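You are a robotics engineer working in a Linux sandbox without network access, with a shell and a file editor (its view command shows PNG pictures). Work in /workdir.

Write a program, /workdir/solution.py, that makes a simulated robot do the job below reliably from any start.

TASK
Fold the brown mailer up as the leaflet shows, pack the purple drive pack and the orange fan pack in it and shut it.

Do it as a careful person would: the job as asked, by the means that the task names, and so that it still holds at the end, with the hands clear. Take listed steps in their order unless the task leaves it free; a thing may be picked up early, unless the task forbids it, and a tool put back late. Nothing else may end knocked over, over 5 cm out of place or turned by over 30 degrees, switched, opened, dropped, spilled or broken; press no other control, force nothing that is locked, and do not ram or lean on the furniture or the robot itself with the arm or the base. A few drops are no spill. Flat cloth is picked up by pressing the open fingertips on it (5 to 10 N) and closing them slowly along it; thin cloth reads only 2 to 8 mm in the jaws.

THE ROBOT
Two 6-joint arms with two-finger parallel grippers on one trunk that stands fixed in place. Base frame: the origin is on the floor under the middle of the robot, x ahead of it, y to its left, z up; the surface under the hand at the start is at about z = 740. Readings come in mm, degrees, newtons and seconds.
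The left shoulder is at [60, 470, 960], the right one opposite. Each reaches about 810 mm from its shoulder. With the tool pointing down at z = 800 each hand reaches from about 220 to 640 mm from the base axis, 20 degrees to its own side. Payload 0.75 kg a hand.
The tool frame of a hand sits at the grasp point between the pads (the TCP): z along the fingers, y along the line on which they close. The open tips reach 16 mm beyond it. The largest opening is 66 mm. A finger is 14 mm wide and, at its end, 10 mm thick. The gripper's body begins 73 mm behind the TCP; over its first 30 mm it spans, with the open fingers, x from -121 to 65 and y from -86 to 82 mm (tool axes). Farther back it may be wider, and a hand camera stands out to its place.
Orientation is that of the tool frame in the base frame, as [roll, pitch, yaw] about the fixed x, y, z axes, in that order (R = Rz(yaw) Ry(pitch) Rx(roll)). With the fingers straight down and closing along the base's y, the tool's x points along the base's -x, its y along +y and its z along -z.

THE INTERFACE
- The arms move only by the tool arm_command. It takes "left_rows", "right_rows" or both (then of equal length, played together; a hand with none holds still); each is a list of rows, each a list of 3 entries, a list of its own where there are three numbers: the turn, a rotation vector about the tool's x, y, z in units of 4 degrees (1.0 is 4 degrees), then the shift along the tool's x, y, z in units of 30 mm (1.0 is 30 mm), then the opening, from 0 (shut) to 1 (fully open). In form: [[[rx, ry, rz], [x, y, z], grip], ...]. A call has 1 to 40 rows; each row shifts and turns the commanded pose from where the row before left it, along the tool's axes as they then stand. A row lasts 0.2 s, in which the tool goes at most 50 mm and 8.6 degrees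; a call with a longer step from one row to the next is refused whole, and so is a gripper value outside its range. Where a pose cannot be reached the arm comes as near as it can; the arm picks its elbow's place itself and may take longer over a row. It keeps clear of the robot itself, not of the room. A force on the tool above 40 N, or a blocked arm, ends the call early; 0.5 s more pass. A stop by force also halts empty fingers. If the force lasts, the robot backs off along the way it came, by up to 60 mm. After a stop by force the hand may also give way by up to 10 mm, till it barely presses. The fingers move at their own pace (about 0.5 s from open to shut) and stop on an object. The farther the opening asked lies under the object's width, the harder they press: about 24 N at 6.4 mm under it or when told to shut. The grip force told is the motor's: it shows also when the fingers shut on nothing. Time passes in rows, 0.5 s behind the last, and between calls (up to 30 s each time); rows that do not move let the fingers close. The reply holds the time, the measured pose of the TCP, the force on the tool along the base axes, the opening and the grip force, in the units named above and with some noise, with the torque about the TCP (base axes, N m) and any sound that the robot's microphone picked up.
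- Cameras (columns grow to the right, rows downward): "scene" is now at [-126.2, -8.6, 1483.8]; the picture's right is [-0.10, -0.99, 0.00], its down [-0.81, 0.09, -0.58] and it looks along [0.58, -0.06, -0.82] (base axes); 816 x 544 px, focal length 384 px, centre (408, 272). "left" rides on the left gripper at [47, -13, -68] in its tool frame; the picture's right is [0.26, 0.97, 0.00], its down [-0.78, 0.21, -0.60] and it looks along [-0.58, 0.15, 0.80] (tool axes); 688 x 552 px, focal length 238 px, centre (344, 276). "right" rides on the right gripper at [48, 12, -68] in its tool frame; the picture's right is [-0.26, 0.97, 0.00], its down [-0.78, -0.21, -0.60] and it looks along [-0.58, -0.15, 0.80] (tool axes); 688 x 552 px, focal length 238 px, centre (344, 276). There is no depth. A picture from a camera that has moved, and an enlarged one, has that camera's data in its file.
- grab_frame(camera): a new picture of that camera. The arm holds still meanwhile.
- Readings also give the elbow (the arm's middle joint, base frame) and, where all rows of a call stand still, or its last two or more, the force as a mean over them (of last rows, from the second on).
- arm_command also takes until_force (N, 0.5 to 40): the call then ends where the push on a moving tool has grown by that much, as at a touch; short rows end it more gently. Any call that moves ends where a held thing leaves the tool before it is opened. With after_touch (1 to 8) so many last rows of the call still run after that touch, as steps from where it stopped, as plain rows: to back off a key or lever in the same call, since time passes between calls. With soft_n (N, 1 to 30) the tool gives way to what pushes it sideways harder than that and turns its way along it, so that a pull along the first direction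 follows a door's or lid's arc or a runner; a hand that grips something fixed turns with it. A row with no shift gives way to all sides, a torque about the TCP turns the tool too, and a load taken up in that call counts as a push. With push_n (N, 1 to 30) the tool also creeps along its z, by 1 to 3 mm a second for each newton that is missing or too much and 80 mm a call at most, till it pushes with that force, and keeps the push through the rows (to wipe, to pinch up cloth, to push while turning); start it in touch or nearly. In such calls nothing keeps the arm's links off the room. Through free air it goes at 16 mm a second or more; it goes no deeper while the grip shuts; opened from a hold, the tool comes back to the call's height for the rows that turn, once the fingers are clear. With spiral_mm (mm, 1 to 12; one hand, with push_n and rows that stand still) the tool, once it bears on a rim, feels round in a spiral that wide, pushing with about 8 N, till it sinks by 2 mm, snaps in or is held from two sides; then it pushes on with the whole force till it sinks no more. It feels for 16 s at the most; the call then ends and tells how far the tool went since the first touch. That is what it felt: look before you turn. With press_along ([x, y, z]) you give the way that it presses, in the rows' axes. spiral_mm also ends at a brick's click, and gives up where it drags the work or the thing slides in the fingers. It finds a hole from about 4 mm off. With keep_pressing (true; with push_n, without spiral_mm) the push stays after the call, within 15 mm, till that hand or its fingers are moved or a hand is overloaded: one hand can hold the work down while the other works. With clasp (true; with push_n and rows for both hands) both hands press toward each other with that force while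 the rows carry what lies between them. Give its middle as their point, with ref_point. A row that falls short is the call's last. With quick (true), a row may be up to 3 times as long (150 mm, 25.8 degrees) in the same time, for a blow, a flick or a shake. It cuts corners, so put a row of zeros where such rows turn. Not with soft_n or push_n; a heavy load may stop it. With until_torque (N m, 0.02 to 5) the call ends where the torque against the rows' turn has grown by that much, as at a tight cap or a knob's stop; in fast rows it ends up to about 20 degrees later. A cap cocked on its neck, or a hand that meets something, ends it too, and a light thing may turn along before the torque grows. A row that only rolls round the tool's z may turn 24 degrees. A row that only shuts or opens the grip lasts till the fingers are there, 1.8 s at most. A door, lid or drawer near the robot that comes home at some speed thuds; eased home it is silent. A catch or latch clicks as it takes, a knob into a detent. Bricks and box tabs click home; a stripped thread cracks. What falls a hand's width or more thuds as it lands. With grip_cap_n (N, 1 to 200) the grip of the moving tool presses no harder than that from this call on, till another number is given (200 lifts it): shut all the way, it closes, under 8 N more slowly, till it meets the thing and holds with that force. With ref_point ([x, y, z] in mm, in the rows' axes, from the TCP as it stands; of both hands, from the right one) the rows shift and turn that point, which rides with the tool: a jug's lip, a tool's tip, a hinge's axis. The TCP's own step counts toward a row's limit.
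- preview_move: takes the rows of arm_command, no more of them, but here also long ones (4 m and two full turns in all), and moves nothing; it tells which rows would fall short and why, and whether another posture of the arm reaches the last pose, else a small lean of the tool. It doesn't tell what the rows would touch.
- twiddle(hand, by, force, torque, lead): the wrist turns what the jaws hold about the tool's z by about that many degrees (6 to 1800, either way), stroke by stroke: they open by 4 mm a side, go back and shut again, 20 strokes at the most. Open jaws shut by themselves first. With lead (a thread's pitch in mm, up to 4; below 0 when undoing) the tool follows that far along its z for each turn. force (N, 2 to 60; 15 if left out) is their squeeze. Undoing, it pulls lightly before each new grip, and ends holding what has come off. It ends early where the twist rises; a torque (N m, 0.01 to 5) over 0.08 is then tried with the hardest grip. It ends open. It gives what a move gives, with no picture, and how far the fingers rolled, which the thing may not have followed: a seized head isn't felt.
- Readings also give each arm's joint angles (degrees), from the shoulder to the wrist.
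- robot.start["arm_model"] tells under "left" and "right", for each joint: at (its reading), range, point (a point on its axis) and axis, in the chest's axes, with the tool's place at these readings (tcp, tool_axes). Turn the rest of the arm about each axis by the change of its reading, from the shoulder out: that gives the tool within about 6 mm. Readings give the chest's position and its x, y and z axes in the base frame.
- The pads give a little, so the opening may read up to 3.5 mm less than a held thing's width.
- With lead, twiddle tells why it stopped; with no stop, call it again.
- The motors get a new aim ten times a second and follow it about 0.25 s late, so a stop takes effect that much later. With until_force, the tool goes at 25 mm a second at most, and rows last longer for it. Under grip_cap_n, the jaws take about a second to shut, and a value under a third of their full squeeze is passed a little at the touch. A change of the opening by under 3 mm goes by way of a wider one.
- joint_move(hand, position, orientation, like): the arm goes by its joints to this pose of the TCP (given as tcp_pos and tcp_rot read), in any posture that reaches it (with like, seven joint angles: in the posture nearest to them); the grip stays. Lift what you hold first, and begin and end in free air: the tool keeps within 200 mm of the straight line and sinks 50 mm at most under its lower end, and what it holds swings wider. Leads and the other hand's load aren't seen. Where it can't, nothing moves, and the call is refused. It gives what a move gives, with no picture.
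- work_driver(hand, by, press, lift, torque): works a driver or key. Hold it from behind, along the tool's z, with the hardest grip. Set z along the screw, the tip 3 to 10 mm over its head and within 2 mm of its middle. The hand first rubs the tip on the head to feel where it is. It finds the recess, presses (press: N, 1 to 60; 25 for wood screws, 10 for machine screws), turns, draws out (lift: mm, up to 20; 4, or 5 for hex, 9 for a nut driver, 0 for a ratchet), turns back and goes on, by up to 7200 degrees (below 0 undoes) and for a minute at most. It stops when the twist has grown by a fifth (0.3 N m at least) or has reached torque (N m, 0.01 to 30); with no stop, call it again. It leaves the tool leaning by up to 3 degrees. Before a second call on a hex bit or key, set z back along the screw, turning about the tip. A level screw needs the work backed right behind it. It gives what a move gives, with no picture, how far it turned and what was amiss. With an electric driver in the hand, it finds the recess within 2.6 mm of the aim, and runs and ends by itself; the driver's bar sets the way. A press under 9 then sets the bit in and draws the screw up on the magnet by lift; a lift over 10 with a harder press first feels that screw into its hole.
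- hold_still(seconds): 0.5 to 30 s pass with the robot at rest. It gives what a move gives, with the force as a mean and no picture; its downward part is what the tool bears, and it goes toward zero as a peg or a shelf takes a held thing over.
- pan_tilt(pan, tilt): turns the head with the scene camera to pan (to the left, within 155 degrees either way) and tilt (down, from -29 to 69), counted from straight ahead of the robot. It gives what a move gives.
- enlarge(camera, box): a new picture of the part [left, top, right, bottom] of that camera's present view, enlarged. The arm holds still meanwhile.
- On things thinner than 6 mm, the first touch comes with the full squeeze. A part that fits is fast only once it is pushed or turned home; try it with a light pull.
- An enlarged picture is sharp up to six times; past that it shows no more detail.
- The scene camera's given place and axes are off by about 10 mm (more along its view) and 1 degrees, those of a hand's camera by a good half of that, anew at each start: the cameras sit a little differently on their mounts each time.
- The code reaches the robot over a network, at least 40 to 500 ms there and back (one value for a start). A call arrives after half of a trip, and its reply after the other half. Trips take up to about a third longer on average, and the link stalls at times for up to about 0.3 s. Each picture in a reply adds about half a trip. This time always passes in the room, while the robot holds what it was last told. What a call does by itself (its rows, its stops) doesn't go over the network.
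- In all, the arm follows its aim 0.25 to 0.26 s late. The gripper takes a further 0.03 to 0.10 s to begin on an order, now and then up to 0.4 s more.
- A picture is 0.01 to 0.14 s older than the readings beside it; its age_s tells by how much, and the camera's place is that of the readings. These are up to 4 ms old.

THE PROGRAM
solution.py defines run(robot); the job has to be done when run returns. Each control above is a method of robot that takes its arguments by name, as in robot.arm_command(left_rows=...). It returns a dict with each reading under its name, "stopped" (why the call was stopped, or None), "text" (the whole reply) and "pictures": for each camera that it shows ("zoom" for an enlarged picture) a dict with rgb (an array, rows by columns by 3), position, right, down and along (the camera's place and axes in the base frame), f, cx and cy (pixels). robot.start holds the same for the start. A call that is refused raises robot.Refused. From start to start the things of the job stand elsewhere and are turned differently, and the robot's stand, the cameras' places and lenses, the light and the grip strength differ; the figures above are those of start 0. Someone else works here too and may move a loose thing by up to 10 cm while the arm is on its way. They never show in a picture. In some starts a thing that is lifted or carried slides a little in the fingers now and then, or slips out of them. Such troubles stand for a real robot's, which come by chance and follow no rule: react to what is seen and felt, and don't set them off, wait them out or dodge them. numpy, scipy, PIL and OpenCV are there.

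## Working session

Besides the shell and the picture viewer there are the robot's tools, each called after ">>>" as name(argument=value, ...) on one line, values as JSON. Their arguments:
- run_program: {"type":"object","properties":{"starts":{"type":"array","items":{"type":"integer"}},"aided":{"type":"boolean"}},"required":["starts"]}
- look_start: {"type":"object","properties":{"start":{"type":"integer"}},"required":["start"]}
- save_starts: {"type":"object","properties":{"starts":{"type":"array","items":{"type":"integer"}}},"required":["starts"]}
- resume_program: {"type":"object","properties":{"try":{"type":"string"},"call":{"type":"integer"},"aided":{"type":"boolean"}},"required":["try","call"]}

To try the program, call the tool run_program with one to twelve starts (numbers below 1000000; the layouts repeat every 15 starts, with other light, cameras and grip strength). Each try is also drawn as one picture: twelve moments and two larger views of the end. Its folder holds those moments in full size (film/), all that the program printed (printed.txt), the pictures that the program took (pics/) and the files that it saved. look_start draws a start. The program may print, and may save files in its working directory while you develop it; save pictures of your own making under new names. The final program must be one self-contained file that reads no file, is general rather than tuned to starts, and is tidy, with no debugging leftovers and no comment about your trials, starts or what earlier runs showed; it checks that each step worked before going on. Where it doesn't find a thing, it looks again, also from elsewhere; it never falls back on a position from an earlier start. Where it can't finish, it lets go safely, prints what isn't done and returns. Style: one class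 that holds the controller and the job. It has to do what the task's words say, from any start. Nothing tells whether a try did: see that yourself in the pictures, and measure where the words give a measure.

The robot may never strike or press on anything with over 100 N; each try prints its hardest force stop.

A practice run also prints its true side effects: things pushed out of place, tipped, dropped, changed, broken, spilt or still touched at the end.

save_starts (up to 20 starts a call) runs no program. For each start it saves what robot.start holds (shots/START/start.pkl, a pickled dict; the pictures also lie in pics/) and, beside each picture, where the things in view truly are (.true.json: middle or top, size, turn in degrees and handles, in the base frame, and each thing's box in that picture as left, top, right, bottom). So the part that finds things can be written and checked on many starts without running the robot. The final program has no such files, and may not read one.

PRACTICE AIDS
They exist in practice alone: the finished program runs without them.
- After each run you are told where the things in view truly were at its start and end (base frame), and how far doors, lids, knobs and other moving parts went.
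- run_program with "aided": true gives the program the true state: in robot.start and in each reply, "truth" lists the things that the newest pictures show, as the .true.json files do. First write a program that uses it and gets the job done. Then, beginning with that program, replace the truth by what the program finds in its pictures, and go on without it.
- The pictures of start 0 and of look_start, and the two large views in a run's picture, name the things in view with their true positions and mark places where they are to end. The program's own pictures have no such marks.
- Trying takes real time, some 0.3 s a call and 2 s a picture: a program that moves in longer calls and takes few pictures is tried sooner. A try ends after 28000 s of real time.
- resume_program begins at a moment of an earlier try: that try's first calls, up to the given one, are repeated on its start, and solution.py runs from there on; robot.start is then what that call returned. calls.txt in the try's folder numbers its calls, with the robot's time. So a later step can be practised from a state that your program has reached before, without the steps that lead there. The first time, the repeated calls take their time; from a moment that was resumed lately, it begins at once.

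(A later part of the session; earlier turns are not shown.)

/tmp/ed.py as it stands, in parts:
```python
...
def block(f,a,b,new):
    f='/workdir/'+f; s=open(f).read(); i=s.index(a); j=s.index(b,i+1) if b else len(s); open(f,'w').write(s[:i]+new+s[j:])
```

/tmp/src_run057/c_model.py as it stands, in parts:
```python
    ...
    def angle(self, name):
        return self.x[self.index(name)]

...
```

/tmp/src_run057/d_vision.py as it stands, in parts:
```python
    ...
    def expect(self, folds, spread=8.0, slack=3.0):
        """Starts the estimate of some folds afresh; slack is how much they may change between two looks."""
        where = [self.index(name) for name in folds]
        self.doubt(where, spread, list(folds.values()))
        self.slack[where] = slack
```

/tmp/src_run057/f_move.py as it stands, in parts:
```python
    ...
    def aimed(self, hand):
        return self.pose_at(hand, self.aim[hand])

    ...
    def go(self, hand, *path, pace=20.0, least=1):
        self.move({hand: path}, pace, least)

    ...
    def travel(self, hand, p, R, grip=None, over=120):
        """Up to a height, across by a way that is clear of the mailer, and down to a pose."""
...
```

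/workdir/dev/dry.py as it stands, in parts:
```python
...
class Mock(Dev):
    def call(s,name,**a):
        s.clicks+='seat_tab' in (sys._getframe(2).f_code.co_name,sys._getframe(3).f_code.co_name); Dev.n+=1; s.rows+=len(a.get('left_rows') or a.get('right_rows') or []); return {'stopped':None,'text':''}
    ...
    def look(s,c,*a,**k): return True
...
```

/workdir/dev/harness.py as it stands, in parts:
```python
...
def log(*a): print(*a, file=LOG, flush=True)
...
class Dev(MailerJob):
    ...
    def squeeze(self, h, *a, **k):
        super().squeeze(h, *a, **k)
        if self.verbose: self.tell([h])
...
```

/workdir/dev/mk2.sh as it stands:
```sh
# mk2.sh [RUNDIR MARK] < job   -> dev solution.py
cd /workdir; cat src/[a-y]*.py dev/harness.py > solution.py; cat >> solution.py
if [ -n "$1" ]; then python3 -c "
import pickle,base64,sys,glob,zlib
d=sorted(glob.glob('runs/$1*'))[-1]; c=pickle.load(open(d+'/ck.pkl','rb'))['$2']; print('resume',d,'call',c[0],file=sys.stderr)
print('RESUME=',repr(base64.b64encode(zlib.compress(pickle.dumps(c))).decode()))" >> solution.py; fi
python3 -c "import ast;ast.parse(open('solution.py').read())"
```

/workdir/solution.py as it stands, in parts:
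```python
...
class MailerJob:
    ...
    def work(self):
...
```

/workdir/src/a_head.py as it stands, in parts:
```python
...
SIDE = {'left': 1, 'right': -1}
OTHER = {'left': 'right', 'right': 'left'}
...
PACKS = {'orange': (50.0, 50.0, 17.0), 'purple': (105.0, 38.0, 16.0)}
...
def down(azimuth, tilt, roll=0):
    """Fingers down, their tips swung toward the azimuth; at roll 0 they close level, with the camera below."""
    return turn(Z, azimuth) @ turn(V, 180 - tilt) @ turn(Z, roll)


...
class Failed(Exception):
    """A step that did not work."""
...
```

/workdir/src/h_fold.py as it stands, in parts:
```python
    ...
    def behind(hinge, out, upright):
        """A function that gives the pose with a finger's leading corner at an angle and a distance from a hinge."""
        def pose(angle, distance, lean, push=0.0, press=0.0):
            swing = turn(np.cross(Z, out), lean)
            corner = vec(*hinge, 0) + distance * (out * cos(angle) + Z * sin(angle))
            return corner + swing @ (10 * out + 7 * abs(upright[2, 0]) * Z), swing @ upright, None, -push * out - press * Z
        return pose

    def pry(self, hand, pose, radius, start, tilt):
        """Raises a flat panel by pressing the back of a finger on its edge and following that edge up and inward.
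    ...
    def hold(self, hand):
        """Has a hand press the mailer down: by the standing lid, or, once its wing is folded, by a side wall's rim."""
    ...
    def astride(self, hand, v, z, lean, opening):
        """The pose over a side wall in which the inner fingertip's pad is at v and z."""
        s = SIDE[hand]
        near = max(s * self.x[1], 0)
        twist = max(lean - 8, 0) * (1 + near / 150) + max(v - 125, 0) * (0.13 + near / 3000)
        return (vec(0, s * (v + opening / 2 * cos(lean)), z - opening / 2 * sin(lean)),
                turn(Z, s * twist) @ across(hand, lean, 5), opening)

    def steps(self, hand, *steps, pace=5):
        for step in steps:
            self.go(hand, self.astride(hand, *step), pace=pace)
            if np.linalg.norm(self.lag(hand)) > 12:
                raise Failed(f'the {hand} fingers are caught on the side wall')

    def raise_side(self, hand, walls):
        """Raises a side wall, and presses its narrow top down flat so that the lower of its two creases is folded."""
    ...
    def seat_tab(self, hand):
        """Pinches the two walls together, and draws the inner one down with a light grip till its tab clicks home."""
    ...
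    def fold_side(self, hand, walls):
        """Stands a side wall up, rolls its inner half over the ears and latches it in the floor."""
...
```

```bash
cd /workdir; python3 dev/sides.py 055 056 | cut -c1-140; f=$(ls -d runs/057_start45)/log.txt; awk '/== fold_side_left call/,/== fold_side_right call/' $f | cut -c1-170 | tail -n 34
```

```text
/055 0 left    B=90 F=83 t=86 i=12 be=95 fe=100 e=[ 0.8 -1.7  1. ] sq=(72, 109, 90, 86) click 1 
/055 0 right   B=90 F=86 t=96 i=4 be=98 fe=100 e=[-0.6  0.5  0.1] sq=(71, 109, 90, 86) click 1 
/055 1 left    B=82 F=84 t=84 i=15 be=108 fe=88 e=[ 0.2 -1.5  1.7] sq=(71, 109, 82, 84) click None left tab did not click home
/055 1 left+   B=86 F=84 t=91 i=88 be=91 fe=92 e=[-0.   0.9  2.2] sq=None click 279 
/055 1 right   B=89 F=84 t=90 i=13 be=91 fe=92 e=[-1.3 -0.1 -0.7] sq=(73, 108, 89, 86) click 1 
055 10 left    B=92 F=82 t=84 i=18 be=93 fe=94 e=[-0.   1.1  1.4] sq=(71, 109, 92, 84) click 1 
055 10 right   B=92 F=84 t=95 i=5 be=96 fe=106 e=[-0.9  1.2 -1. ] sq=(72, 108, 92, 87) click 1 
055 12 left    B=81 F=82 t=82 i=17 be=107 fe=88 e=[-0.8 -1.8  0.5] sq=(71, 109, 81, 82) click None left tab did not click home
055 12 left+   B=86 F=82 t=88 i=91 be=91 fe=91 e=[-1.   1.8  1. ] sq=None click 281 
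055 12 right   B=91 F=84 t=92 i=6 be=95 fe=105 e=[-0.3  1.5  1.8] sq=(72, 108, 91, 87) click 1 
055 17 left    B=90 F=83 t=90 i=9 be=95 fe=102 e=[ 0.1 -0.6  1.5] sq=(72, 108, 90, 85) click 1 
055 17 right   B=90 F=85 t=93 i=9 be=99 fe=109 e=[-1.2 -1.  -0.1] sq=(72, 108, 90, 88) click 1 
055 18 left    B=88 F=83 t=79 i=25 be=95 fe=94 e=[0.8 0.3 1.8] sq=(70, 110, 88, 85) click 1 
055 18 right   B=90 F=85 t=88 i=16 be=96 fe=94 e=[-0.  -3.  -1.3] sq=(72, 109, 90, 85) click 1 
055 26 left    B=88 F=83 t=86 i=15 be=95 fe=94 e=[ 0.4 -0.5  1.6] sq=(71, 109, 88, 85) click 1 
055 26 right   B=88 F=85 t=92 i=13 be=95 fe=95 e=[-0.2  0.  -0.9] sq=(72, 109, 88, 85) click 1 
055 29 left    B=90 F=84 t=88 i=8 be=96 fe=102 e=[ 0.9 -2.8  2.4] sq=(72, 108, 88, 87) click 1 
055 29 right   B=91 F=87 t=90 i=24 be=98 fe=88 e=[ 0.2  4.3 -0.5] sq=(72, 108, 91, 87) click 1 
/055 5 left    B=85 F=84 t=85 i=18 be=93 fe=92 e=[1.  1.3 0.2] sq=(72, 108, 85, 84) click 1 
/055 5 right   B=90 F=84 t=91 i=11 be=96 fe=101 e=[ 2.2 -0.1  0.6] sq=(73, 108, 90, 87) click 1 
/055 7 left    B=89 F=84 t=65 i=48 be=93 fe=88 e=[0.6 1.  0.4] sq=(69, 111, 89, 84) click 7 
/055 7 right   B=89 F=84 t=96 i=39 be=89 fe=89 e=[-1.1  5.8 -1. ] sq=None click None right fingers are caught on the 
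/055 7 right+  B=89 F=86 t=38 i=77 be=89 fe=90 e=[-0.6 -0.9  0.5] sq=(63, 115, 89, 86) click 7 
/055 8 left    B=85 F=83 t=87 i=15 be=106 fe=90 e=[-1.2 -3.   0.4] sq=(73, 108, 85, 83) click 1 
/055 8 right   B=90 F=83 t=89 i=15 be=95 fe=100 e=[ 0.4  1.5 -0.4] sq=(73, 107, 90, 83) click 1 
/055 9 left    B=89 F=86 t=89 i=14 be=97 fe=106 e=[-0.6 -0.5 -0.7] sq=(72, 108, 89, 86) click 1 
/055 9 right   B=89 F=86 t=96 i=4 be=93 fe=101 e=[-0.2  1.7  1.5] sq=(72, 108, 89, 86) click 1 
056 30 left    B=90 F=85 t=90 i=7 be=97 fe=106 e=[ 0.7 -1.4  1.5] sq=(72, 108, 90, 85) click 1 
056 30 right   B=90 F=85 t=91 i=12 be=94 fe=101 e=[-0.2 -0.5 -1.2] sq=(73, 107, 90, 85) click 1 
056 31 left    B=81 F=83 t=78 i=33 be=92 fe=89 e=[-0.5 -2.6  1.4] sq=(71, 110, 81, 83) click None left tab did not click home
056 31 left+   B=88 F=83 t=91 i=88 be=91 fe=91 e=[0.4 0.7 2.4] sq=None click 294 
056 31 right   B=90 F=83 t=89 i=17 be=89 fe=96 e=[ 0.1  1.4 -0. ] sq=(72, 108, 90, 86) click 1 
056 32 left    B=90 F=83 t=85 i=22 be=96 fe=91 e=[ 0.4 -0.4  0.5] sq=(72, 109, 90, 85) click 1 
056 32 right   B=90 F=85 t=96 i=6 be=95 fe=95 e=[0.7 1.9 0.8] sq=(72, 108, 90, 85) click 1 
056 33 left    B=89 F=83 t=88 i=7 be=93 fe=109 e=[ 0.4 -2.6  1.3] sq=(71, 109, 89, 86) click 1 
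056 33 right   B=89 F=86 t=87 i=22 be=92 fe=98 e=[ 0.3 -0.1 -0.6] sq=(71, 110, 89, 86) click 1 
056 34 left    B=89 F=83 t=85 i=14 be=95 fe=103 e=[ 0.1 -1.8  1.9] sq=(72, 108, 89, 83) click 1 
056 34 right   B=89 F=83 t=88 i=18 be=97 fe=93 e=[ 0.4 -0.8 -0. ] sq=(72, 108, 89, 86) click 1 
056 35 left    B=88 F=84 t=86 i=20 be=92 fe=88 e=[-0.3  0.4  0.6] sq=(72, 108, 88, 86) click 1 
056 35 right   B=90 F=86 t=92 i=11 be=92 fe=100 e=[0.9 0.3 0.8] sq=(73, 108, 90, 86) click 1 
056 36 left    B=88 F=85 t=87 i=26 be=96 fe=89 e=[ 1.9 -0.6  0.2] sq=(71, 109, 88, 85) click 1 
056 36 right   B=88 F=85 t=93 i=11 be=103 fe=89 e=[-0.5  1.5  1.2] sq=(70, 110, 88, 85) click 1 
056 37 left    B=90 F=83 t=88 i=9 be=96 fe=101 e=[ 0.2 -0.9  2. ] sq=(72, 109, 90, 86) click 1 
056 37 right   B=90 F=86 t=94 i=8 be=95 fe=107 e=[-0.6  0.3 -0.9] sq=(72, 108, 90, 88) click 1 
056 39 left    B=92 F=84 t=86 i=10 be=96 fe=105 e=[ 0.3 -2.3  1.3] sq=(71, 109, 90, 86) click 1 
056 39 right   B=90 F=86 t=91 i=17 be=96 fe=88 e=[-0.3  0.1 -1.8] sq=(71, 110, 90, 86) click 1 
056 41 left    B=88 F=83 t=87 i=13 be=94 fe=98 e=[ 0.7 -0.8  1.8] sq=(71, 109, 88, 86) click 1 
056 41 right   B=88 F=86 t=93 i=10 be=92 fe=97 e=[ 0.4 -0.6 -0.5] sq=(73, 108, 88, 86) click 1 
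056 43 left    B=85 F=82 t=87 i=15 be=94 fe=93 e=[-0.7  0.3  1.6] sq=(72, 108, 85, 85) click 1 
056 43 right   B=89 F=85 t=89 i=31 be=94 fe=90 e=[ 0.   1.2 -0.7] sq=(72, 108, 89, 85) click 1 
#300 l[  0 178  19] e[-1.5 -1.9  0.9] F[1 0 0] w0.0 | base[-2  6  1] 0 Lo=26 Li=46
#301 l[  0 150  32] e[ 1.2 -1.9  1.4] F[ 1 -1  0] w0.0 | base[-2  6  1] 0 Lo=45 Lt=5 Li=53
#302 l[  0 128  43] e[-0.5 -0.4  0.3] F[-1  2  0] w0.0 | base[-3  6  1] 0 Lo=66 Lt=3 Li=41
#303 l[  0 112  48] e[ 0.7 -0.1 -0. ] F[ 1  1 -2] w0.0 | base[-3  6  1] 0 Lfe=88 Lo=83 Li=39
#304 l[  0 110  60] e[-0.6 -0.1 -0.6] F[-1  2  0] w0.0 | base[-3  6  1] 1 Lo=85
#305 l[  0 106  71] e[ 0.4 -2.1  0.3] F[1 1 0] w0.0 | base[-3  6  1] 1
#306 l[ 0 99 71] e[ 1.2 -2.3 -0.2] F[ 2 -1 -1] w0.0 | base[-3  6  1] 0 Lfe=90 Lo=90 Li=43
#308 l[ 0 96 66] e[ 0.9 -2.4  2.3] F[-1  1  0] w0.0 | base[-3  6  1] 0 Lt=7 Li=58
#309 l[ 0 95 62] e[ 0.8 -2.   2.2] F[-1  1  3] w0.0 | base[-3  6  1] 0 Lt=12 Li=76
#310 l[ 0 95 61] e[ 0.7 -3.8  2.7] F[ 0  0 13] w0.0 | base[-3  6  1] 0 Lt=18
#311 l[ 0 92 58] e[ 0.8 -2.8  1.4] F[ 1  3 22] w0.0 | base[-3  6  1] 0 Lfe=100 Lt=79 Li=30
#312 l[ 0 92 58] e[ 0.7 -2.7  1.5] F[ 4  0 18] w0.0 | base[-3  6  1] 0 Li=33
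#314 l[ 0 92 58] e[ 0.2 -1.9  0.8] F[ 1 -2  4] w0.0 | base[-3  6  1] 1 Lfe=89 Lo=88 Lt=88 Li=38
#315 l[ 0 90 67] e[ 0.8 -1.6 -0.7] F[0 0 0] w0.0 | base[-3  6  1] 1 Lfe=86 Lo=68 Lt=59 Li=41
#316 l[  0 128  66] e[ 0.5 -1.6  0.3] F[1 0 0] w66.2 | base[-3  6  1] 1 Lo=47 Li=50
#317 l[  0 123  45] e[-0.8  0.6 -0.3] F[-1  0  1] w66.2 | base[-3  6  1] 0 Lfe=83 Lt=64 Li=53
#318 l[  0 104  47] e[0.1 1.1 1.2] F[1 1 1] w51.7 | base[-3  6  1] 1 Lfe=102 Lbe=97 Lo=58 Lt=62
#319 l[ 0 84 50] e[ 0.4  0.2 -1.2] F[3 0 0] w45.6 | base[-3  6  1] 1 F=86 Lfe=88 Lbe=94 Lo=81 Lt=59 Li=49
#320 l[ 0 82 39] e[ 0.8 -1.1  0.4] F[ 0 -1  1] w33.2 | base[-3  6  1] 1 Lo=90 Lt=70 Li=56
#321 l[ 0 87 30] e[ 1.1 -1.4  0.6] F[0 1 0] w21.6 | base[-3  5  1] 0 Lbe=92 Lt=86 Li=66
#322 l[ 0 86 22] e[-1.5 -1.8 -0.7] F[-2  2 -1] w27.9 | base[-3  6  1] 0 Lbe=89 Lt=83 Li=70
#323 l[ 0 87 18] e[-1.5 -2.5 -0.2] F[0 0 0] w26.2 | base[-3  6  1] 0 Lt=86
#324 l[ 0 94 18] e[ 0.5 -2.8 -0.4] F[ 1 -2 -1] w19.8 | base[-2  6  1] 0 Li=82
#325 l[ 0 94 18] e[ 0.9 -1.1  0.1] F[-1  1  1] w5.9 | base[-2  6  1] 0 Lt=72 Li=108
#326 l[ 0 94 18] e[ 0.9 -1.1  0.1] F[-1  3  2] w6.1 | base[-2  6  1] 0
   !! 327 heard: click
#327 l[ 0 94 12] e[ 0.8 -0.8  2.9] F[ 0  3 17] w5.9 | base[-2  6  1] 0 Lt=96 Li=84
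#328 l[ 0 94 12] e[ 0.9 -0.9  2.8] F[-3  3  8] w6.1 | base[-2  6  1] 0
#329 l[ 0 94 12] e[ 0.4 -2.3  2.5] F[1 0 1] w22.0 | 
#330 l[  0  94 100] e[ 0.3 -1.4 -2. ] F[ 0 -1 -1] w22.0 | 
#333 v78 scene 0.89/376 pose[357.2  77.6  -2.5] d[ 0.4  1.2 -0.3] | base[-2  4  1] 1 | EST Lt=90 Li=90
#334 v79 spot scene orange None 
#334 v80 spot scene purple None 
== fold_side_right call 334 t=908
```

```bash
cd /workdir; grep -n -A12 "def expect\|def doubt" src/*.py | cut -d- -f3- | cut -c1-170 | head -40; sed -n '/def look(/,/def spot/p' src/e_find.py; grep -n -A6 "^def down\|^def across" src/a_head.py; cat dev/reach.py | head -60; cat dev/ed.py
```

```text
src/d_vision.py:17:    def doubt(self, where, spread, value=None):
        """Widen the estimate of some unknowns; with a value, start them afresh."""
        i = np.arange(len(self.x))[where]
        if value is not None:
            self.x[i] = value
            self.P[i, :] = self.P[:, i] = 0
        self.P[i, i] += np.square(spread)

    @staticmethod
    def given_camera(picture):
        axes = np.c_[picture['right'], picture['down'], picture['along']]
        return vec(*picture['position']), Rotation.from_matrix(axes).as_matrix()


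src/d_vision.py:198:    def expect(self, folds, spread=8.0, slack=3.0):
        """Starts the estimate of some folds afresh; slack is how much they may change between two looks."""
        where = [self.index(name) for name in folds]
        self.doubt(where, spread, list(folds.values()))
        self.slack[where] = slack
    def look(self, hand, angles=None):
        """Brings the estimate up to date with a hand's camera."""
        view, before = self.view_of_mailer(hand), self.x[:2].copy()
        self.loosen(0.4)
        if self.match(view, angles):
            return True
        self.gauge()
        if np.linalg.norm(self.x[:2] - before) > 20:
            raise Failed('the mailer was not where it had been')
        return self.match(view, angles, 0.55)

    def gauge(self, goals=None):
        """Brings the estimate up to date with the head camera; folds may stand anywhere on the way to their goals."""
        angles = {name: np.arange(min(low, 0), high + 11, 7 * len(goals) - 3) for name, (low, high) in (goals or {}).items()}
        before = self.x.copy(), self.P.copy()
        with suppress(Failed):
            for scale in (1, 4, None):
                if scale is None:
                    self.find_mailer(angles)
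                view = self.view_of_mailer('scene')
                self.loosen(scale or 1)
                if self.match(view, angles, 0.6 if scale is None else 0.7):
                    return
        self.x, self.P = before
        raise Failed('the mailer does not look as it should')

    def likeness(self, view, x):
        """How well a picture bears out the model's edges and, seen from the head, that the model covers what is brown."""
        found, seen = self.support(view, x, 2.0).sum(1)
        if view['camera'] in HANDS:
            return found - 0.5 * seen
        eye, axes = self.camera(view, x)[:2]
        brown, free = view['layers'][::4, ::4, 0], view['layers'][::4, ::4, 2]
        shape = np.zeros(brown.shape, np.uint8)
        for R, t, (_, _, outline) in zip(*self.placed(x), self.panels.values()):
            pixels = self.project(view, eye, axes, np.c_[outline, np.ones(len(outline))] @ R.T + t)[0]
            cv2.fillPoly(shape, [np.int32(np.rint(np.clip(pixels, -4000, 4000) / 4))], 1)
        pixel = 4 * np.linalg.norm(self.frame()[0] - eye) / view['f']
        return found - 0.5 * seen + (np.clip((brown - 0.17) / 0.1, -1, 1) * free)[shape > 0].sum() * pixel ** 2 / 150

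    def scan(self, view, angles):
        """Tries folds at these angles, and starts them afresh where the picture bears them out clearly better."""
        if not angles:
            return False
        where = [self.index(name) for name in angles]
        tries = np.tile(self.x, (np.prod([len(k) for k in angles.values()]), 1))
        tries[:, where] = np.stack(np.meshgrid(*angles.values()), -1).reshape(-1, len(where))
        scores = np.array([self.likeness(view, x) for x in tries])
        best = tries[scores.argmax(), where]
        better = scores.max() > self.likeness(view, self.x) + 2.5 and np.abs(best - self.x[where]).max() > 4
        if better:
            self.expect(dict(zip(angles, best)), 2 + 2 * len(angles))
        return better

    def top_view(self, view, image, xs, ys, height):
        points = np.dstack([*np.meshgrid(xs, ys), np.full((len(ys), len(xs)), TABLE + height)])
        return self.sample(image, self.project(view, *self.camera(view, self.x)[:2], points)[0])

    def match_outline(self, view, yaws):
        """Lays the mailer's outline on the picture in all places and these turns; returns the best score and pose."""
        xs, ys = np.arange(-100, 950, 3.0), np.arange(-690, 690, 3.0)
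        layers = self.top_view(view, view['layers'], xs, ys, 1)
        free = layers[..., 2] > 0.9
        bench = free & (np.abs(xs - 450) < 200) & (np.abs(ys) < 330)[:, None]
        table = np.percentile(layers[..., 0][bench], 25) if bench.any() else 0
        brown = np.float32(np.clip((layers[..., 0] - table - 0.17) / 0.12, -1, 1) * free)
        eye, x, best = self.camera(view, self.x)[0], self.x.copy(), (-1, None)
        for x[2] in yaws:
            shape = np.zeros((191, 191), np.float32)
            for R, t, (_, _, outline) in zip(*self.placed(x), self.panels.values()):
                rays = np.c_[outline, np.ones(len(outline))] @ R.T + t - eye
                shadow = (eye + rays * (TABLE + 1 - eye[2]) / rays[:, 2:])[:, :2]
                cv2.fillPoly(shape, [np.int32(np.rint((shadow - x[:2]) / 3 + 95))], 1)
            shape = 2 * shape - cv2.dilate(shape, np.ones((17, 17)))
            _, score, _, (i, j) = cv2.minMaxLoc(cv2.matchTemplate(brown, shape / np.abs(shape).sum(), cv2.TM_CCORR))
            if score > best[0]:
                best = score, (xs[i + 95], ys[j + 95], x[2])
        return best

    def find_mailer(self, folds=()):
        """Searches the whole bench for the mailer, with the head turned other ways if need be."""
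        yaws = np.arange(-60, 61, 3) if self.x[FOLDS].any() else np.arange(-180, 180, 3)
        for head in (None, (0, 50), (15, 56), (-15, 56), (0, 54)):
            if head:
                self.call('pan_tilt', pan=head[0], tilt=head[1])
                self.doubt(HEAD, (1, 1, 1, 0.2, 0.2, 0.2))
            self.whole_scene = self.picture('scene')
            score, pose = self.match_outline(self.whole_scene, yaws)
            if score > 0.35:
                self.doubt(POSE, (20, 20, 4), pose)
                self.doubt([self.index(name) for name in folds], 15)
                self.fit(self.whole_scene, 0.4)
                if self.fit(self.view_of_mailer('scene'), 0.5):
                    return
        raise Failed('the mailer was not found')

    def fit_fingertips(self, view):
        """Fixes a hand camera on its mount by the upper corners of the open fingertips."""
        hand = view['camera']
        own = MOUNT[hand]

        def corners(error):
            eye, axes = self.mounts[hand]
            half = self.reading[hand + '_gripper_width'] / 2
            return self.project(view, eye + axes @ error[:3], axes @ turn(error[3:]),
                                np.array([(8.7, -half, TIP), (8.7, half, TIP)]))[0]

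        light = view['layers'][..., 1]
        dark = cv2.morphologyEx(np.uint8(light < np.percentile(light, 95) - 1.0), cv2.MORPH_OPEN, np.ones((2, 2)))
        parts = cv2.connectedComponents(dark)[1]
        expected, seen = corners(self.x[own]), []
        for pixel, inward in zip(expected, (1, -1)):
            rows, columns = np.nonzero(np.isin(parts, [k for k in np.unique(parts[-1]) if k]))
            points = np.c_[columns, rows]
            points = points[(np.abs(points - pixel) < (65, 55)).all(1)]
            if len(points) < 50:
                return False
            lead = points @ (0.6 * inward, -1)
            seen.append(points[lead > lead.max() - 1].mean(0) + (0.3 * inward - 0.5, -0.8))
        H = np.zeros((4, len(self.x)))
        H[:, own] = np.transpose([(corners(self.x[own] + step) - expected).ravel() for step in np.eye(6)])
        miss, spread = (seen - expected).ravel(), H @ self.P @ H.T + np.eye(4)
        if miss @ np.linalg.solve(spread, miss) > 30:
            return False
        gain = self.P @ H.T @ np.linalg.inv(spread)
        self.x, self.P = self.x + gain @ miss, self.P - gain @ H @ self.P
        return True

    def fit_outline(self, view, hull, size, placing, guesses):
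        """Lays a pack on a coloured patch, which may be partly hidden; returns the misfit (mm) and the unknowns.

        placing turns the unknowns into the pack's middle and axes in the base frame.
        """
        eye, axes = self.camera(view, self.x)[:2]
        corners = (np.mgrid[0:2, 0:2, 0:2].reshape(3, -1).T - 0.5) * size
        ways = np.array([cos(np.arange(0, 360, 7.5)), sin(np.arange(0, 360, 7.5))])
        extent = (hull @ ways).max(0) + 0.5

        def misses(unknowns):
            middle, R = placing(unknowns)
            pixels, depth = self.project(view, eye, axes, middle + corners @ R.T)
            miss = (extent - (pixels @ ways).max(0)) * depth.mean() / view['f']
            return np.where(miss > 0, miss, -1.5 * np.log1p(np.abs(miss) / 1.5))

        best = min((least_squares(misses, guess, max_nfev=25) for guess in guesses), key=lambda result: result.cost)
        return np.sqrt(np.mean(best.fun ** 2)), best.x

    def patches(self, view, name):
        """The patches of a pack's colour on the bench: outline in the picture, and middle, sides and yaw from above."""
        eye, axes = self.camera(view, self.x)[:2]
        for hull in view['blobs'][name]:
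            rays = np.c_[(hull - (view['cx'] - 0.5, view['cy'] - 0.5)) / view['f'], np.ones(len(hull))] @ axes.T
            if rays[:, 2].max() < -0.1:
                middle, sides, yaw = cv2.minAreaRect(np.float32(eye + rays * (TABLE + 12 - eye[2]) / rays[:, 2:])[:, :2].copy())
                if 170 < middle[0] < 780 and abs(middle[1]) < 560:
                    yield hull, middle, sides, yaw

    def spot(self, view, name):
64:def down(azimuth, tilt, roll=0):
65-    """Fingers down, their tips swung toward the azimuth; at roll 0 they close level, with the camera below."""
66-    return turn(Z, azimuth) @ turn(V, 180 - tilt) @ turn(Z, roll)
67-
68-
69:def across(hand, lean, tilt):
70-    """Fingers down and closing along v, with the hand leaning out to its side and tilted toward the robot."""
71-    return turn(U, -SIDE[hand] * lean) @ down(0, tilt, 180)
72-
73-
74-def blank():
75-    """The panels as they lie flat: parent, the way that each points, and its outline from hinge end to hinge end."""
"""reach.py x,y,yaw ...: joint / platform / hand margins of solution.py's job per step (fast, never fails on limits)"""
src=open('/workdir/dev/dry.py').read(); exec(src[:src.index('for P in')])
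import multiprocessing as mp
def solve(s,h,p,R,near=None):
    o,M=s.frame(); q=s.inverse(h,o+M@(p-TIP*R[:,2]),M@R)
    f=sys._getframe(1).f_code.co_name
    if f not in('solve_clear','travel'): return MailerJob.solve(s,h,p,R,near)
    if q is not None and near is not None: q[5]=near[5]+(q[5]-near[5]+180)%360-180
    return q
def where():
    f=sys._getframe(); L=[]
    while f:
        if f.f_code.co_filename=='solution.py' and f.f_code.co_name not in('play','move','go','travel','steps','set_down','pry','squeeze'): L.append(f'{f.f_code.co_name}:{f.f_lineno}')
        f=f.f_back
    return L[0]
def play(s,tracks):
    w=where(); s.stage=w.split(':')[0]; w=w.split(':')[1]
    for h,t in tracks.items():
        for q,g,F in t[::-2]:
            p,R=s.forward(h,q)[:2]; X=s.body_points(h,g)[:6*63]@R.T+p
            s.note(h[0]+' plat',np.maximum(X[:,0]-180,X[:,2]-845).min(),w); s.note(h[0]+' q4',q[4]-6,w)
            m=np.minimum(q-LOW,HIGH-q); s.note(h[0]+f' q{m.argmin()}',m.min()-3,w); s.note(h[0]+' q2',q[2]-15,w)
            s.note('hands',MailerJob.clearance(s,{**s.aim,h:q},{**s.grip,h:g})-8,w)
        s.aim[h],s.grip[h],s.load[h]=t[-1]
Mock.solve=solve; Mock.play=play; Mock.room=lambda s,*a:99
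def one(P):
    j=Mock(type("R",(),dict(start=S))); j.worst={}; j.stage=''; j.rows=0; j.x[:3]=P; j.A={}
    for h in HANDS: j.aim[h]=j.inverse(h,vec(330,390*SIDE[h],996),down(0,0))
    try: job(j); e=''
    except RuntimeError as x: e=f'FAILED {x}'
    except Failed as x: e=f'FAILED {x} {[f.name for f in traceback.extract_tb(x.__traceback__)][2:4]}'
    return f'{P} {e} '+'; '.join(f'{k[0]}:{w} {k[1]} {v:.0f}' for k,(v,w) in j.worst.items() if v<-.5)
with mp.Pool(2) as pool:
    for r in pool.imap(one,[tuple(map(int,a.split(','))) for a in sys.argv[1:]]): print(r,flush=True)
def sub(f,a,b):
    f='/workdir/'+f; s=open(f).read(); assert s.count(a)==1,(f,a,s.count(a)); open(f,'w').write(s.replace(a,b))
def block(f,a,b,new):
    f='/workdir/'+f; s=open(f).read(); i=s.index(a); j=s.index(b,i+1) if b else len(s); open(f,'w').write(s[:i]+new+s[j:])
```

```bash
cd /workdir; cat > /tmp/e.py <<'EOF'
exec(open('/workdir/dev/ed.py').read())
block('src/h_fold.py','    def raise_side(','    def seat_tab(','''    def raise_side(self, hand, walls, creased):
        """Raises a side wall till the fingertips are on its upper corner."""
        s, angles = SIDE[hand], None
        if self.angle(walls[0]) < 18:
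            self.pry(hand, self.behind((0, 156.4 * s), s * V, down(0, 8, 180)), 55.9, -15, 5)
            self.steps(hand, (170, 62, 10, 0), (145, 79, 15, 0), (115, 88, 20, 0), (100, 88, 20, 0))
            self.steps(hand, (140, 95, 20, 0), (210, 85, 20, 0), pace=12)
            self.expect(dict(zip(walls, (27, 7, 32))), 6)
            angles = dict(zip(walls, ((0, 27), (0, 7), (0, 16, 32))))
        else:
            self.travel(hand, *self.astride(hand, 210, 85, 20, 0))
        self.look(hand, angles)
        if self.angle(walls[0]) < 12:
            raise Failed(f'the {hand} side wall did not come up')
        self.square_back(OTHER[hand])
        self.steps(hand, (210, 18, 20, 0), pace=12)
        self.steps(hand, (178, 19, 20, 0), (150, 32, 20, 0), (128, 43, 20, 0), (112, 48, 15, 0))
        if creased:
            self.steps(hand, (113, 52, 28, 0), (110, 56, 28, 0), pace=3)
            self.go(hand, *[self.astride(hand, v, z, lean, 0) + (-press * Z - push * s * V,)
                            for v, z, lean, press, push in ((103, 57, 28, 5, 1), (96, 58, 25, 8, 3), (91, 59, 10, 10, 4))], pace=2)
        else:
            self.steps(hand, (110, 60, 8, 0), (106, 71, 4, 0))
            self.steps(hand, (99, 71, 2, 0), pace=2)
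            self.call('hold_still', seconds=8)
            self.steps(hand, (96, 66, 0, 0), (95, 62, 0, 0), pace=2)
            self.go(hand, self.astride(hand, 95, 61, 0, 0) + (-10 * Z - 2 * s * V,), pace=2, least=4)

    def square_back(self, hand):
        """Has the hand at the lid bring the back wall to where a side wall rolls in past it."""
        self.go(hand, (self.aimed(hand)[0] + np.clip(self.angle('back') - 87.5, -7, 5) * U,), pace=2)
        self.expect({'back': 87.5}, 2, 1)

    def press_top(self, hand):
        """Presses a side wall's narrow top down flat, so that the lower of its two creases is folded."""
        s = SIDE[hand]
        self.go(hand, self.astride(hand, 92, 58, 0, 0) + (-20 * Z - 7 * s * V,), pace=2, least=6)
        self.go(hand, self.astride(hand, 92, 58, -5, 0) + (-20 * Z - 2 * s * V,), pace=2, least=3)
        self.call('hold_still', seconds=10)
        self.go(hand, (None, None, None, 0 * Z), least=3)
        self.steps(hand, (90, 67, 0, 0))

    def roll_side(self, hand, creased):
        """The inner finger rolls the side wall over the ears, while the outer finger backs it."""
        if creased:
            self.steps(hand, (95, 75, 5, 66), (94, 64, 28, 66), (70, 64, 28, 66), (58, 70, 28, 66), (42, 76, 28, 66),
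                       (46, 48, 12, 56), (64, 38, 10, 37))
        else:
            self.steps(hand, (95, 69, 5, 66), (94, 60, 28, 66), (81, 59, 27, 52), (62, 57, 19, 46), (66, 42, 12, 33))
        self.steps(hand, (76, 31, 5, 22))
        self.steps(hand, (72, 22, 2, 28), (74, 18, 0, 26), (84, 18, 0, 20), pace=3)

''')
block('src/h_fold.py','    def fold_side(',None,'''    def fold_side(self, hand, walls):
        """Stands a side wall up, rolls its inner half over the ears and latches it in the floor."""
        creased = self.angle(walls[1]) + self.angle(walls[2]) > 65
        if self.angle(walls[0]) < 84 or not self.clicks:
            self.clicks = 0
            self.hold(OTHER[hand])
            self.raise_side(hand, walls, creased)
            self.press_top(hand)
            self.expect(dict(zip(walls, (52, 56, 35))), 15)
        if not self.clicks:
            self.roll_side(hand, creased)
            self.seat_tab(hand)
            self.expect(dict.fromkeys(walls, 80), (15, 8, 15))
        if not self.clicks:
            raise Failed(f'the {hand} tab did not click home')
        self.expect(dict.fromkeys(walls + [hand + ' front ear', hand + ' back ear'], 90), 0.5, 0)
''')
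EOF
python3 /tmp/e.py; cat src/h_pack.py; sed -n 1,40p dev/dry.py | cut -c1-220
```

```text
    # ---------------------------------------------------------------- packing

    def corners(self, name):
        """The u and v of a pack's corners."""
        origin, axes = self.frame()
        return ((self.pack_outline(name, self.packs[name]) - origin[:2]) @ axes[:2, :2]).T

    def grasp(self, hand, name, place):
        """The pose that takes a pack across its width, as upright as the arm's reach and the things round it allow."""
        size, (origin, axes), to_things = PACKS[name], self.frame(), self.gaps_to(self.things)
        p = (vec(*place[:2], TABLE + 5) - origin) @ axes
        boxed = self.angle('back') > 45 and abs(p[0]) < 50 and abs(p[1]) < 95
        options = []
        for yaw in place[2] + np.arange(0, 360, 90 if size[0] == size[1] else 180):
            fingers = place[:2] + np.outer((-1, 1), turn(Z, yaw)[:2, 1]) * (size[1] / 2 + 12)
            crowding = 60 * abs(sin(yaw - self.x[2])) if boxed else 2 * max(14 - to_things(fingers).min(), 0)
            for pitch in range(-24, 25, 4):
                for roll in range(-6, 7, 3):
                    R = turn(V, -8 * boxed) @ turn(Z, yaw - self.x[2]) @ turn(U, roll) @ down(0, pitch)
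                    q = self.solve(hand, p, R)
                    if q is not None and min((q - LOW).min(), (HIGH - q).min()) > 3 and q[2] > 20:
                        options.append((crowding + abs(pitch) + 3 * abs(roll) + abs(q[5]) / 60 + abs(q[5] - self.aim[hand][5]) / 60, R))
        if not options:
            raise Failed(f'the {name} pack is out of reach')
        R = min(options, key=lambda option: option[0])[1]
        p[2] = 3 + 2 * boxed + 7 * abs(R[2, 0]) + (size[1] / 2 + 10) * abs(R[2, 1])
        return p, R, boxed

    def pick(self, name):
        """Takes a pack up, after a last look at it from close by; returns the hand that has it."""
        size, place = PACKS[name], self.packs[name]
        hand = 'left' if place[1] > 0 else 'right'
        for _ in range(3):
            p, R, boxed = self.grasp(hand, name, place)
            self.travel(hand, p - (95 if boxed else 55) * R[:, 2], R, min(size[1] + (8 if boxed else 20), JAWS), over=110)
            before, place = place, self.spot(self.picture(hand), name)
            if place is None:
                raise Failed(f'the {name} pack was not where it had been')
            self.packs[name] = place
            if np.linalg.norm(place[:2] - before[:2]) < 12:
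                break
        p, R, _ = self.grasp(hand, name, place)
        self.go(hand, (p - 30 * R[:, 2], R), (p,), pace=8)
        self.squeeze(hand, 0, 4)
        R = self.aimed(hand)[1]
        rise = 1 + size[2] / 2 - p[2]
        self.held[hand], self.seat = name, vec(rise * R[2, 0], TIP + rise * R[2, 2], -np.degrees(np.arcsin(R[2, 0])))
        self.check_hold(hand)
        self.go(hand, (p - 30 * R[:, 2],), (p - 90 * R[:, 2],), pace=8)
        self.check_hold(hand)
        return hand

    def check_hold(self, hand):
        name = self.held[hand]
        if not -5 < self.reading[hand + '_gripper_width'] - PACKS[name][1] < 3:
            self.held[hand] = None
            raise Failed(f'the {name} pack is not in the fingers')

    def see_hold(self, hand):
        """Measures how the pack sits in the fingers: its shifts along the tool's x and z, and its pitch."""
        name, view = self.held[hand], self.picture(hand)
        p, R = self.forward(hand, view['joints'] + self.error(hand))[:2]
        for hull in view['blobs'][name][:1]:
            misfit, seat = self.fit_outline(view, hull, PACKS[name], lambda k: (p + R @ vec(k[0], 0, k[1]), R @ turn(V, k[2])), [self.seat])
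            if misfit < 2:
                self.seat = seat

    def setting(self, hand, middle, yaws, tilt=0):
        """The pose that sets the held pack's middle there, at whichever turn and lean suit the arm."""
        poses = []
        for yaw in yaws:
            for lean in (0, 4, 8):
                R = turn(U, -SIDE[hand] * lean) @ turn(V, -tilt) @ down(yaw, 0) @ turn(V, -self.seat[2])
                p = middle - R @ vec(self.seat[0], 0, self.seat[1] - TIP)
                p[2] = max(p[2], 4 + 7 * abs(R[2, 0]) + 33 * abs(R[2, 1]))
                q = self.solve(hand, p, R)
                if q is not None:
                    poses.append((3 * lean - min((q - LOW).min(), (HIGH - q).min(), 20) + abs(q[5]) / 30, p, R))
        if not poses:
            raise Failed(f'the {hand} hand cannot set the pack down')
        return min(poses, key=lambda pose: pose[0])[1:]

    def release(self, hand, p, R, opening, slide=0.0):
        """Brings the held pack down at a pose, slides it so far along v and lets it go."""
        self.go(hand, (p - 45 * R[:, 2], R), (p + 8 * Z,), pace=10)
        above, p = p + 3 * Z, p + slide * V
        self.go(hand, (above,), (p + 2 * Z,), (p, None, None, -2 * Z), pace=3)
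        self.squeeze(hand, PACKS[self.held[hand]][1] + opening)
        self.held[hand] = None
        self.go(hand, (p - 45 * R[:, 2], None, None, 0 * Z), (p - 100 * R[:, 2],), pace=10)

    def put_down(self, hand, place):
        """Sets the held pack on the table."""
        origin, axes = self.frame()
        middle = (vec(*place[:2], TABLE + PACKS[self.held[hand]][2] / 2) - origin) @ axes
        p, R = self.setting(hand, middle, place[2] - self.x[2] + vec(0, 180))
        self.travel(hand, p - 60 * R[:, 2], R, over=100)
        self.release(hand, p, R, 12)

    def put_back(self):
        for hand in HANDS:
            if self.held[hand]:
                with suppress(Failed):
                    self.put_down(hand, self.packs[self.held[hand]])
                    self.park(hand)

    def stow(self, hand):
        """Sets the held pack on the mailer's floor, with the hand tilted away from the lid.

        The fingers fit between the front and back walls only round the narrow pack. It comes down in the middle of
        the room that the other has left, and is slid up to that one. The other is set down lengthwise, to be shoved.
        """
        name = self.held[hand]
        narrow = PACKS[name][1] < 45
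        v = np.clip((self.corners('orange')[1].max() + 87) / 2, STOWED[name], 33) if narrow else -26
        middle = vec(5, v, 2 + PACKS[name][2] / 2 + PACKS[name][1] / 2 * sin(8))
        p, R = self.setting(hand, middle, (90, -90) if narrow else (180,), 8)
        self.travel(hand, p - 105 * R[:, 2], R, over=115)
        self.look(hand)
        self.check_hold(hand)
        if narrow:
            self.see_hold(hand)
        self.release(hand, *self.setting(hand, middle, [90 * np.sign(-R[1, 0]) if narrow else 180], 8), 6, narrow * (STOWED[name] - v))

    def shove(self, hand, name, extra):
        """Slides a pack along the floor to its place at the right wall, with both fingertips against its side."""
        u, v = self.corners(name)
        R = turn(U, -8 * SIDE[hand]) @ turn(V, -15) @ down(-90 * SIDE[hand], 0)
        start = vec(np.clip(u.mean(), -4, 8), v.max() + 18, 12)
        self.travel(hand, start - 70 * R[:, 2], R, 0, over=115)
        self.look(hand)
        self.go(hand, (start - 20 * R[:, 2], R), (start,), pace=10)
        self.go(hand, (vec(start[0], STOWED[name] + PACKS[name][1] / 2 + 8.5 - 1.5 * SIDE[hand] - extra, 12),), pace=3)
        self.go(hand, (start,), (start - 100 * R[:, 2],), pace=12)

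    def stowed(self, name):
        """Whether a pack lies on the floor, clear of where the left wing, the tuck and the other pack come down."""
        u, v = self.corners(name)
        low, high = (-93, -23) if name == 'orange' else (-38, 84)
        return u.min() > -45 and u.max() < 53 and v.min() > low and v.max() < high

    def pack(self, name):
        """Puts a pack in, and mends its place till the head camera shows it stowed; at last it need only lie inside."""
        shoves = 0
        for tries in range(8):
            try:
                hand = next((hand for hand in HANDS if self.held[hand]), None)
                if hand is None:
                    self.packs[name] = self.find_pack(name)
                u, v = self.corners(name)
                inside = hand is None and np.abs(u).max() < 55 and np.abs(v).max() < 94
                if inside and (self.stowed(name) or tries > 5):
                    return
                if inside and name == 'orange' and u.min() > -45 and v.mean() < 25:
                    hand, shoves = self.hands()[0], shoves + 1
                    self.shove(hand, name, min(2.5 * (shoves - 1), 5))
                else:
                    hand, shoves = hand or self.pick(name), 0
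                    self.stow(hand)
                self.park(hand)
            except Failed:
                self.let_go()
            self.gauge()
        raise Failed(f'the {name} pack does not lie in the mailer')
"""dry.py [x,y,yaw ...]: run solution.py's job on a kinematic mock."""
import sys,os,pickle,io
os.makedirs('/tmp/dry',exist_ok=True); os.chdir('/tmp/dry')
src=open('/workdir/solution.py').read(); exec(compile(src,'solution.py','exec'))
S=pickle.load(open('/workdir/shots/8/start.pkl','rb'))
DRY=True
class Mock(Dev):
    def call(s,name,**a):
        s.clicks+='seat_tab' in (sys._getframe(2).f_code.co_name,sys._getframe(3).f_code.co_name); Dev.n+=1; s.rows+=len(a.get('left_rows') or a.get('right_rows') or []); return {'stopped':None,'text':''}
    def joints(s,h): return s.aim[h] if h in s.aim else MailerJob.joints(s,h)
    def look(s,c,*a,**k): return True
    def shove(s,h,n,e):
        MailerJob.shove(s,h,n,e); o,M=s.frame(); s.packs[n]=vec(*(o+M@vec(5,STOWED[n],0))[:2],s.x[2]+90)
    def gauge(s,*a): pass
    def view_of_mailer(s,c): return None
    def fit(s,v,least=0): return True
    def fit_fingertips(s,v): return True
    def find_mailer(s): pass
    def survey(s):
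        s.things=np.zeros((len(BENCH_Y),len(BENCH_X)),bool); s.beyond=s.things.copy(); s.edge=200; s.packs={'orange':vec(400,-330,20),'purple':vec(450,360,-30)}
    def find_pack(s,n): return s.packs[n]
    def spot(s,v,n): return s.packs[n]
    def check_hold(s,h): pass
    def see_hold(s,h): pass
    def pinch(s,h): s.go(h,(None,None,0),least=4)
    def lay_out(s): pass
    def stow(s,h):
        n=s.held[h]; MailerJob.stow(s,h); o,M=s.frame(); s.packs[n]=vec(*(o+M@vec(5,STOWED[n] if n=='purple' else -26,0))[:2],s.x[2]+90)
    def let_go(s): raise RuntimeError([f'{f.name}:{f.lineno}' for f in traceback.extract_tb(sys.exc_info()[2]) if f.filename=='solution.py' and f.name not in('play','move','go')][1:],str(sys.exc_info()[1]),getattr(s,'why
    def picture(s,*a): pass
    def tell(s,hs=()): pass
    def cheat(s): pass
    def truth(s): s.A={"lid":99}; return ""
    def zoom(s,*a): pass
    def measure(s,*a,**k): return True
    def mark(s,n): s.stage=n
    def solve(s,h,p,R,near=None):
        q=MailerJob.solve(s,h,p,R,near)
        if q is None:
            o,M=s.frame(); r=s.inverse(h,o+M@(p-TIP*R[:,2]),M@R); s.why=None if r is None else (r-s.error(h)).round()
```

```bash
cd /workdir; diff -rq src /tmp/src_run057; grep -n "def raise_side\|def square_back\|def press_top\|def roll_side\|creased" src/*.py | cut -c1-150; cat /tmp/job.py
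```

```text
Files src/h_fold.py and /tmp/src_run057/h_fold.py differ
src/h_fold.py:178:    def raise_side(self, hand, walls, creased):
src/h_fold.py:195:        if creased:
src/h_fold.py:206:    def square_back(self, hand):
src/h_fold.py:211:    def press_top(self, hand):
src/h_fold.py:220:    def roll_side(self, hand, creased):
src/h_fold.py:222:        if creased:
src/h_fold.py:243:        creased = self.angle(walls[1]) + self.angle(walls[2]) > 65
src/h_fold.py:247:            self.raise_side(hand, walls, creased)
src/h_fold.py:251:            self.roll_side(hand, creased)

def job(j): j.work()
```

```bash
cd /workdir; cat > /tmp/job.py <<'EOF'

def job(j):
    rs, ro = j.raise_side, j.roll_side
    j.raise_side = lambda h, w, c: rs(h, w, True)
    j.roll_side = lambda h, c: ro(h, True)
    j.work()
EOF
bash dev/mk2.sh < /tmp/job.py; time python3 dev/reach.py 346,0,0 346,90,0 395,80,-7 346,-30,0 385,-30,5 2>&1 | cut -c1-600; grep -n "def raise_side\|def roll_side\|def seat_tab" solution.py
```

```text
(346, 0, 0)  
(346, 90, 0)  raise_side:1343 l q4 -1; roll_side:1370 l q4 -2; release:1491 r q1 -2
(395, 80, -7)  
(346, -30, 0)  
(385, -30, 5)  
The mailer is folded, packed and shut.
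The mailer is folded, packed and shut.
The mailer is folded, packed and shut.
The mailer is folded, packed and shut.
The mailer is folded, packed and shut.
1325:    def raise_side(self, hand, walls, creased):
1367:    def roll_side(self, hand, creased):
1377:    def seat_tab(self, hand):
real	0m45.762s
user	1m8.667s
sys	0m4.603s
```

```bash
cd /workdir; cat > /tmp/job_sab.py <<'EOF'

def job(j):
    rng = np.random.default_rng(int(abs(j.reading['left_tcp_pos'][0] * 1000 + j.reading['right_tcp_pos'][1] * 77)))
    press, count = j.press_top, {}
    def weak(h):
        count[h] = count.get(h, 0) + 1
        if count[h] > 1: return press(h)
        f = rng.choice([0, 11, 14]); log('   SABOTAGE', h, f)
        if f: j.go(h, j.astride(h, 94, 60, 0, 0) + (-f * Z - 2 * SIDE[h] * V,), pace=2, least=3)
        j.go(h, (None, None, None, 0 * Z), least=3); j.steps(h, (90, 67, 0, 0))
    j.press_top = weak
    play, when = j.play, {n: rng.choice([0.1, 0.5, 0.8, 0.99]) for n in [rng.choice(list(PACKS))]}
    def dropping(tracks):
        h = next(iter(tracks)); n = j.held[h]
        if n in when and sys._getframe(1).f_code.co_name == 'travel':
            k = max(1, min(int(len(tracks[h]) * when[n]), len(tracks[h]) - 1)); log('   DROP', n, when.pop(n))
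            play({h: tracks[h][:k]}); j.squeeze(h, 66, 3); j.squeeze(h, 0, 3); tracks = {h: tracks[h][k:]}
        play(tracks)
    j.play = dropping
    j.work()
import sys
EOF
bash dev/mk2.sh < /tmp/job_sab.py; grep -n "def travel" -A3 dev/harness.py | head; cp /tmp/job_sab.py dev/
```

```text
57:    def travel(self, *a, **k):
58-        self.quiet = getattr(self, 'quiet', 0) + 1
59-        try: super().travel(*a, **k)
60-        finally: self.quiet -= 1
```

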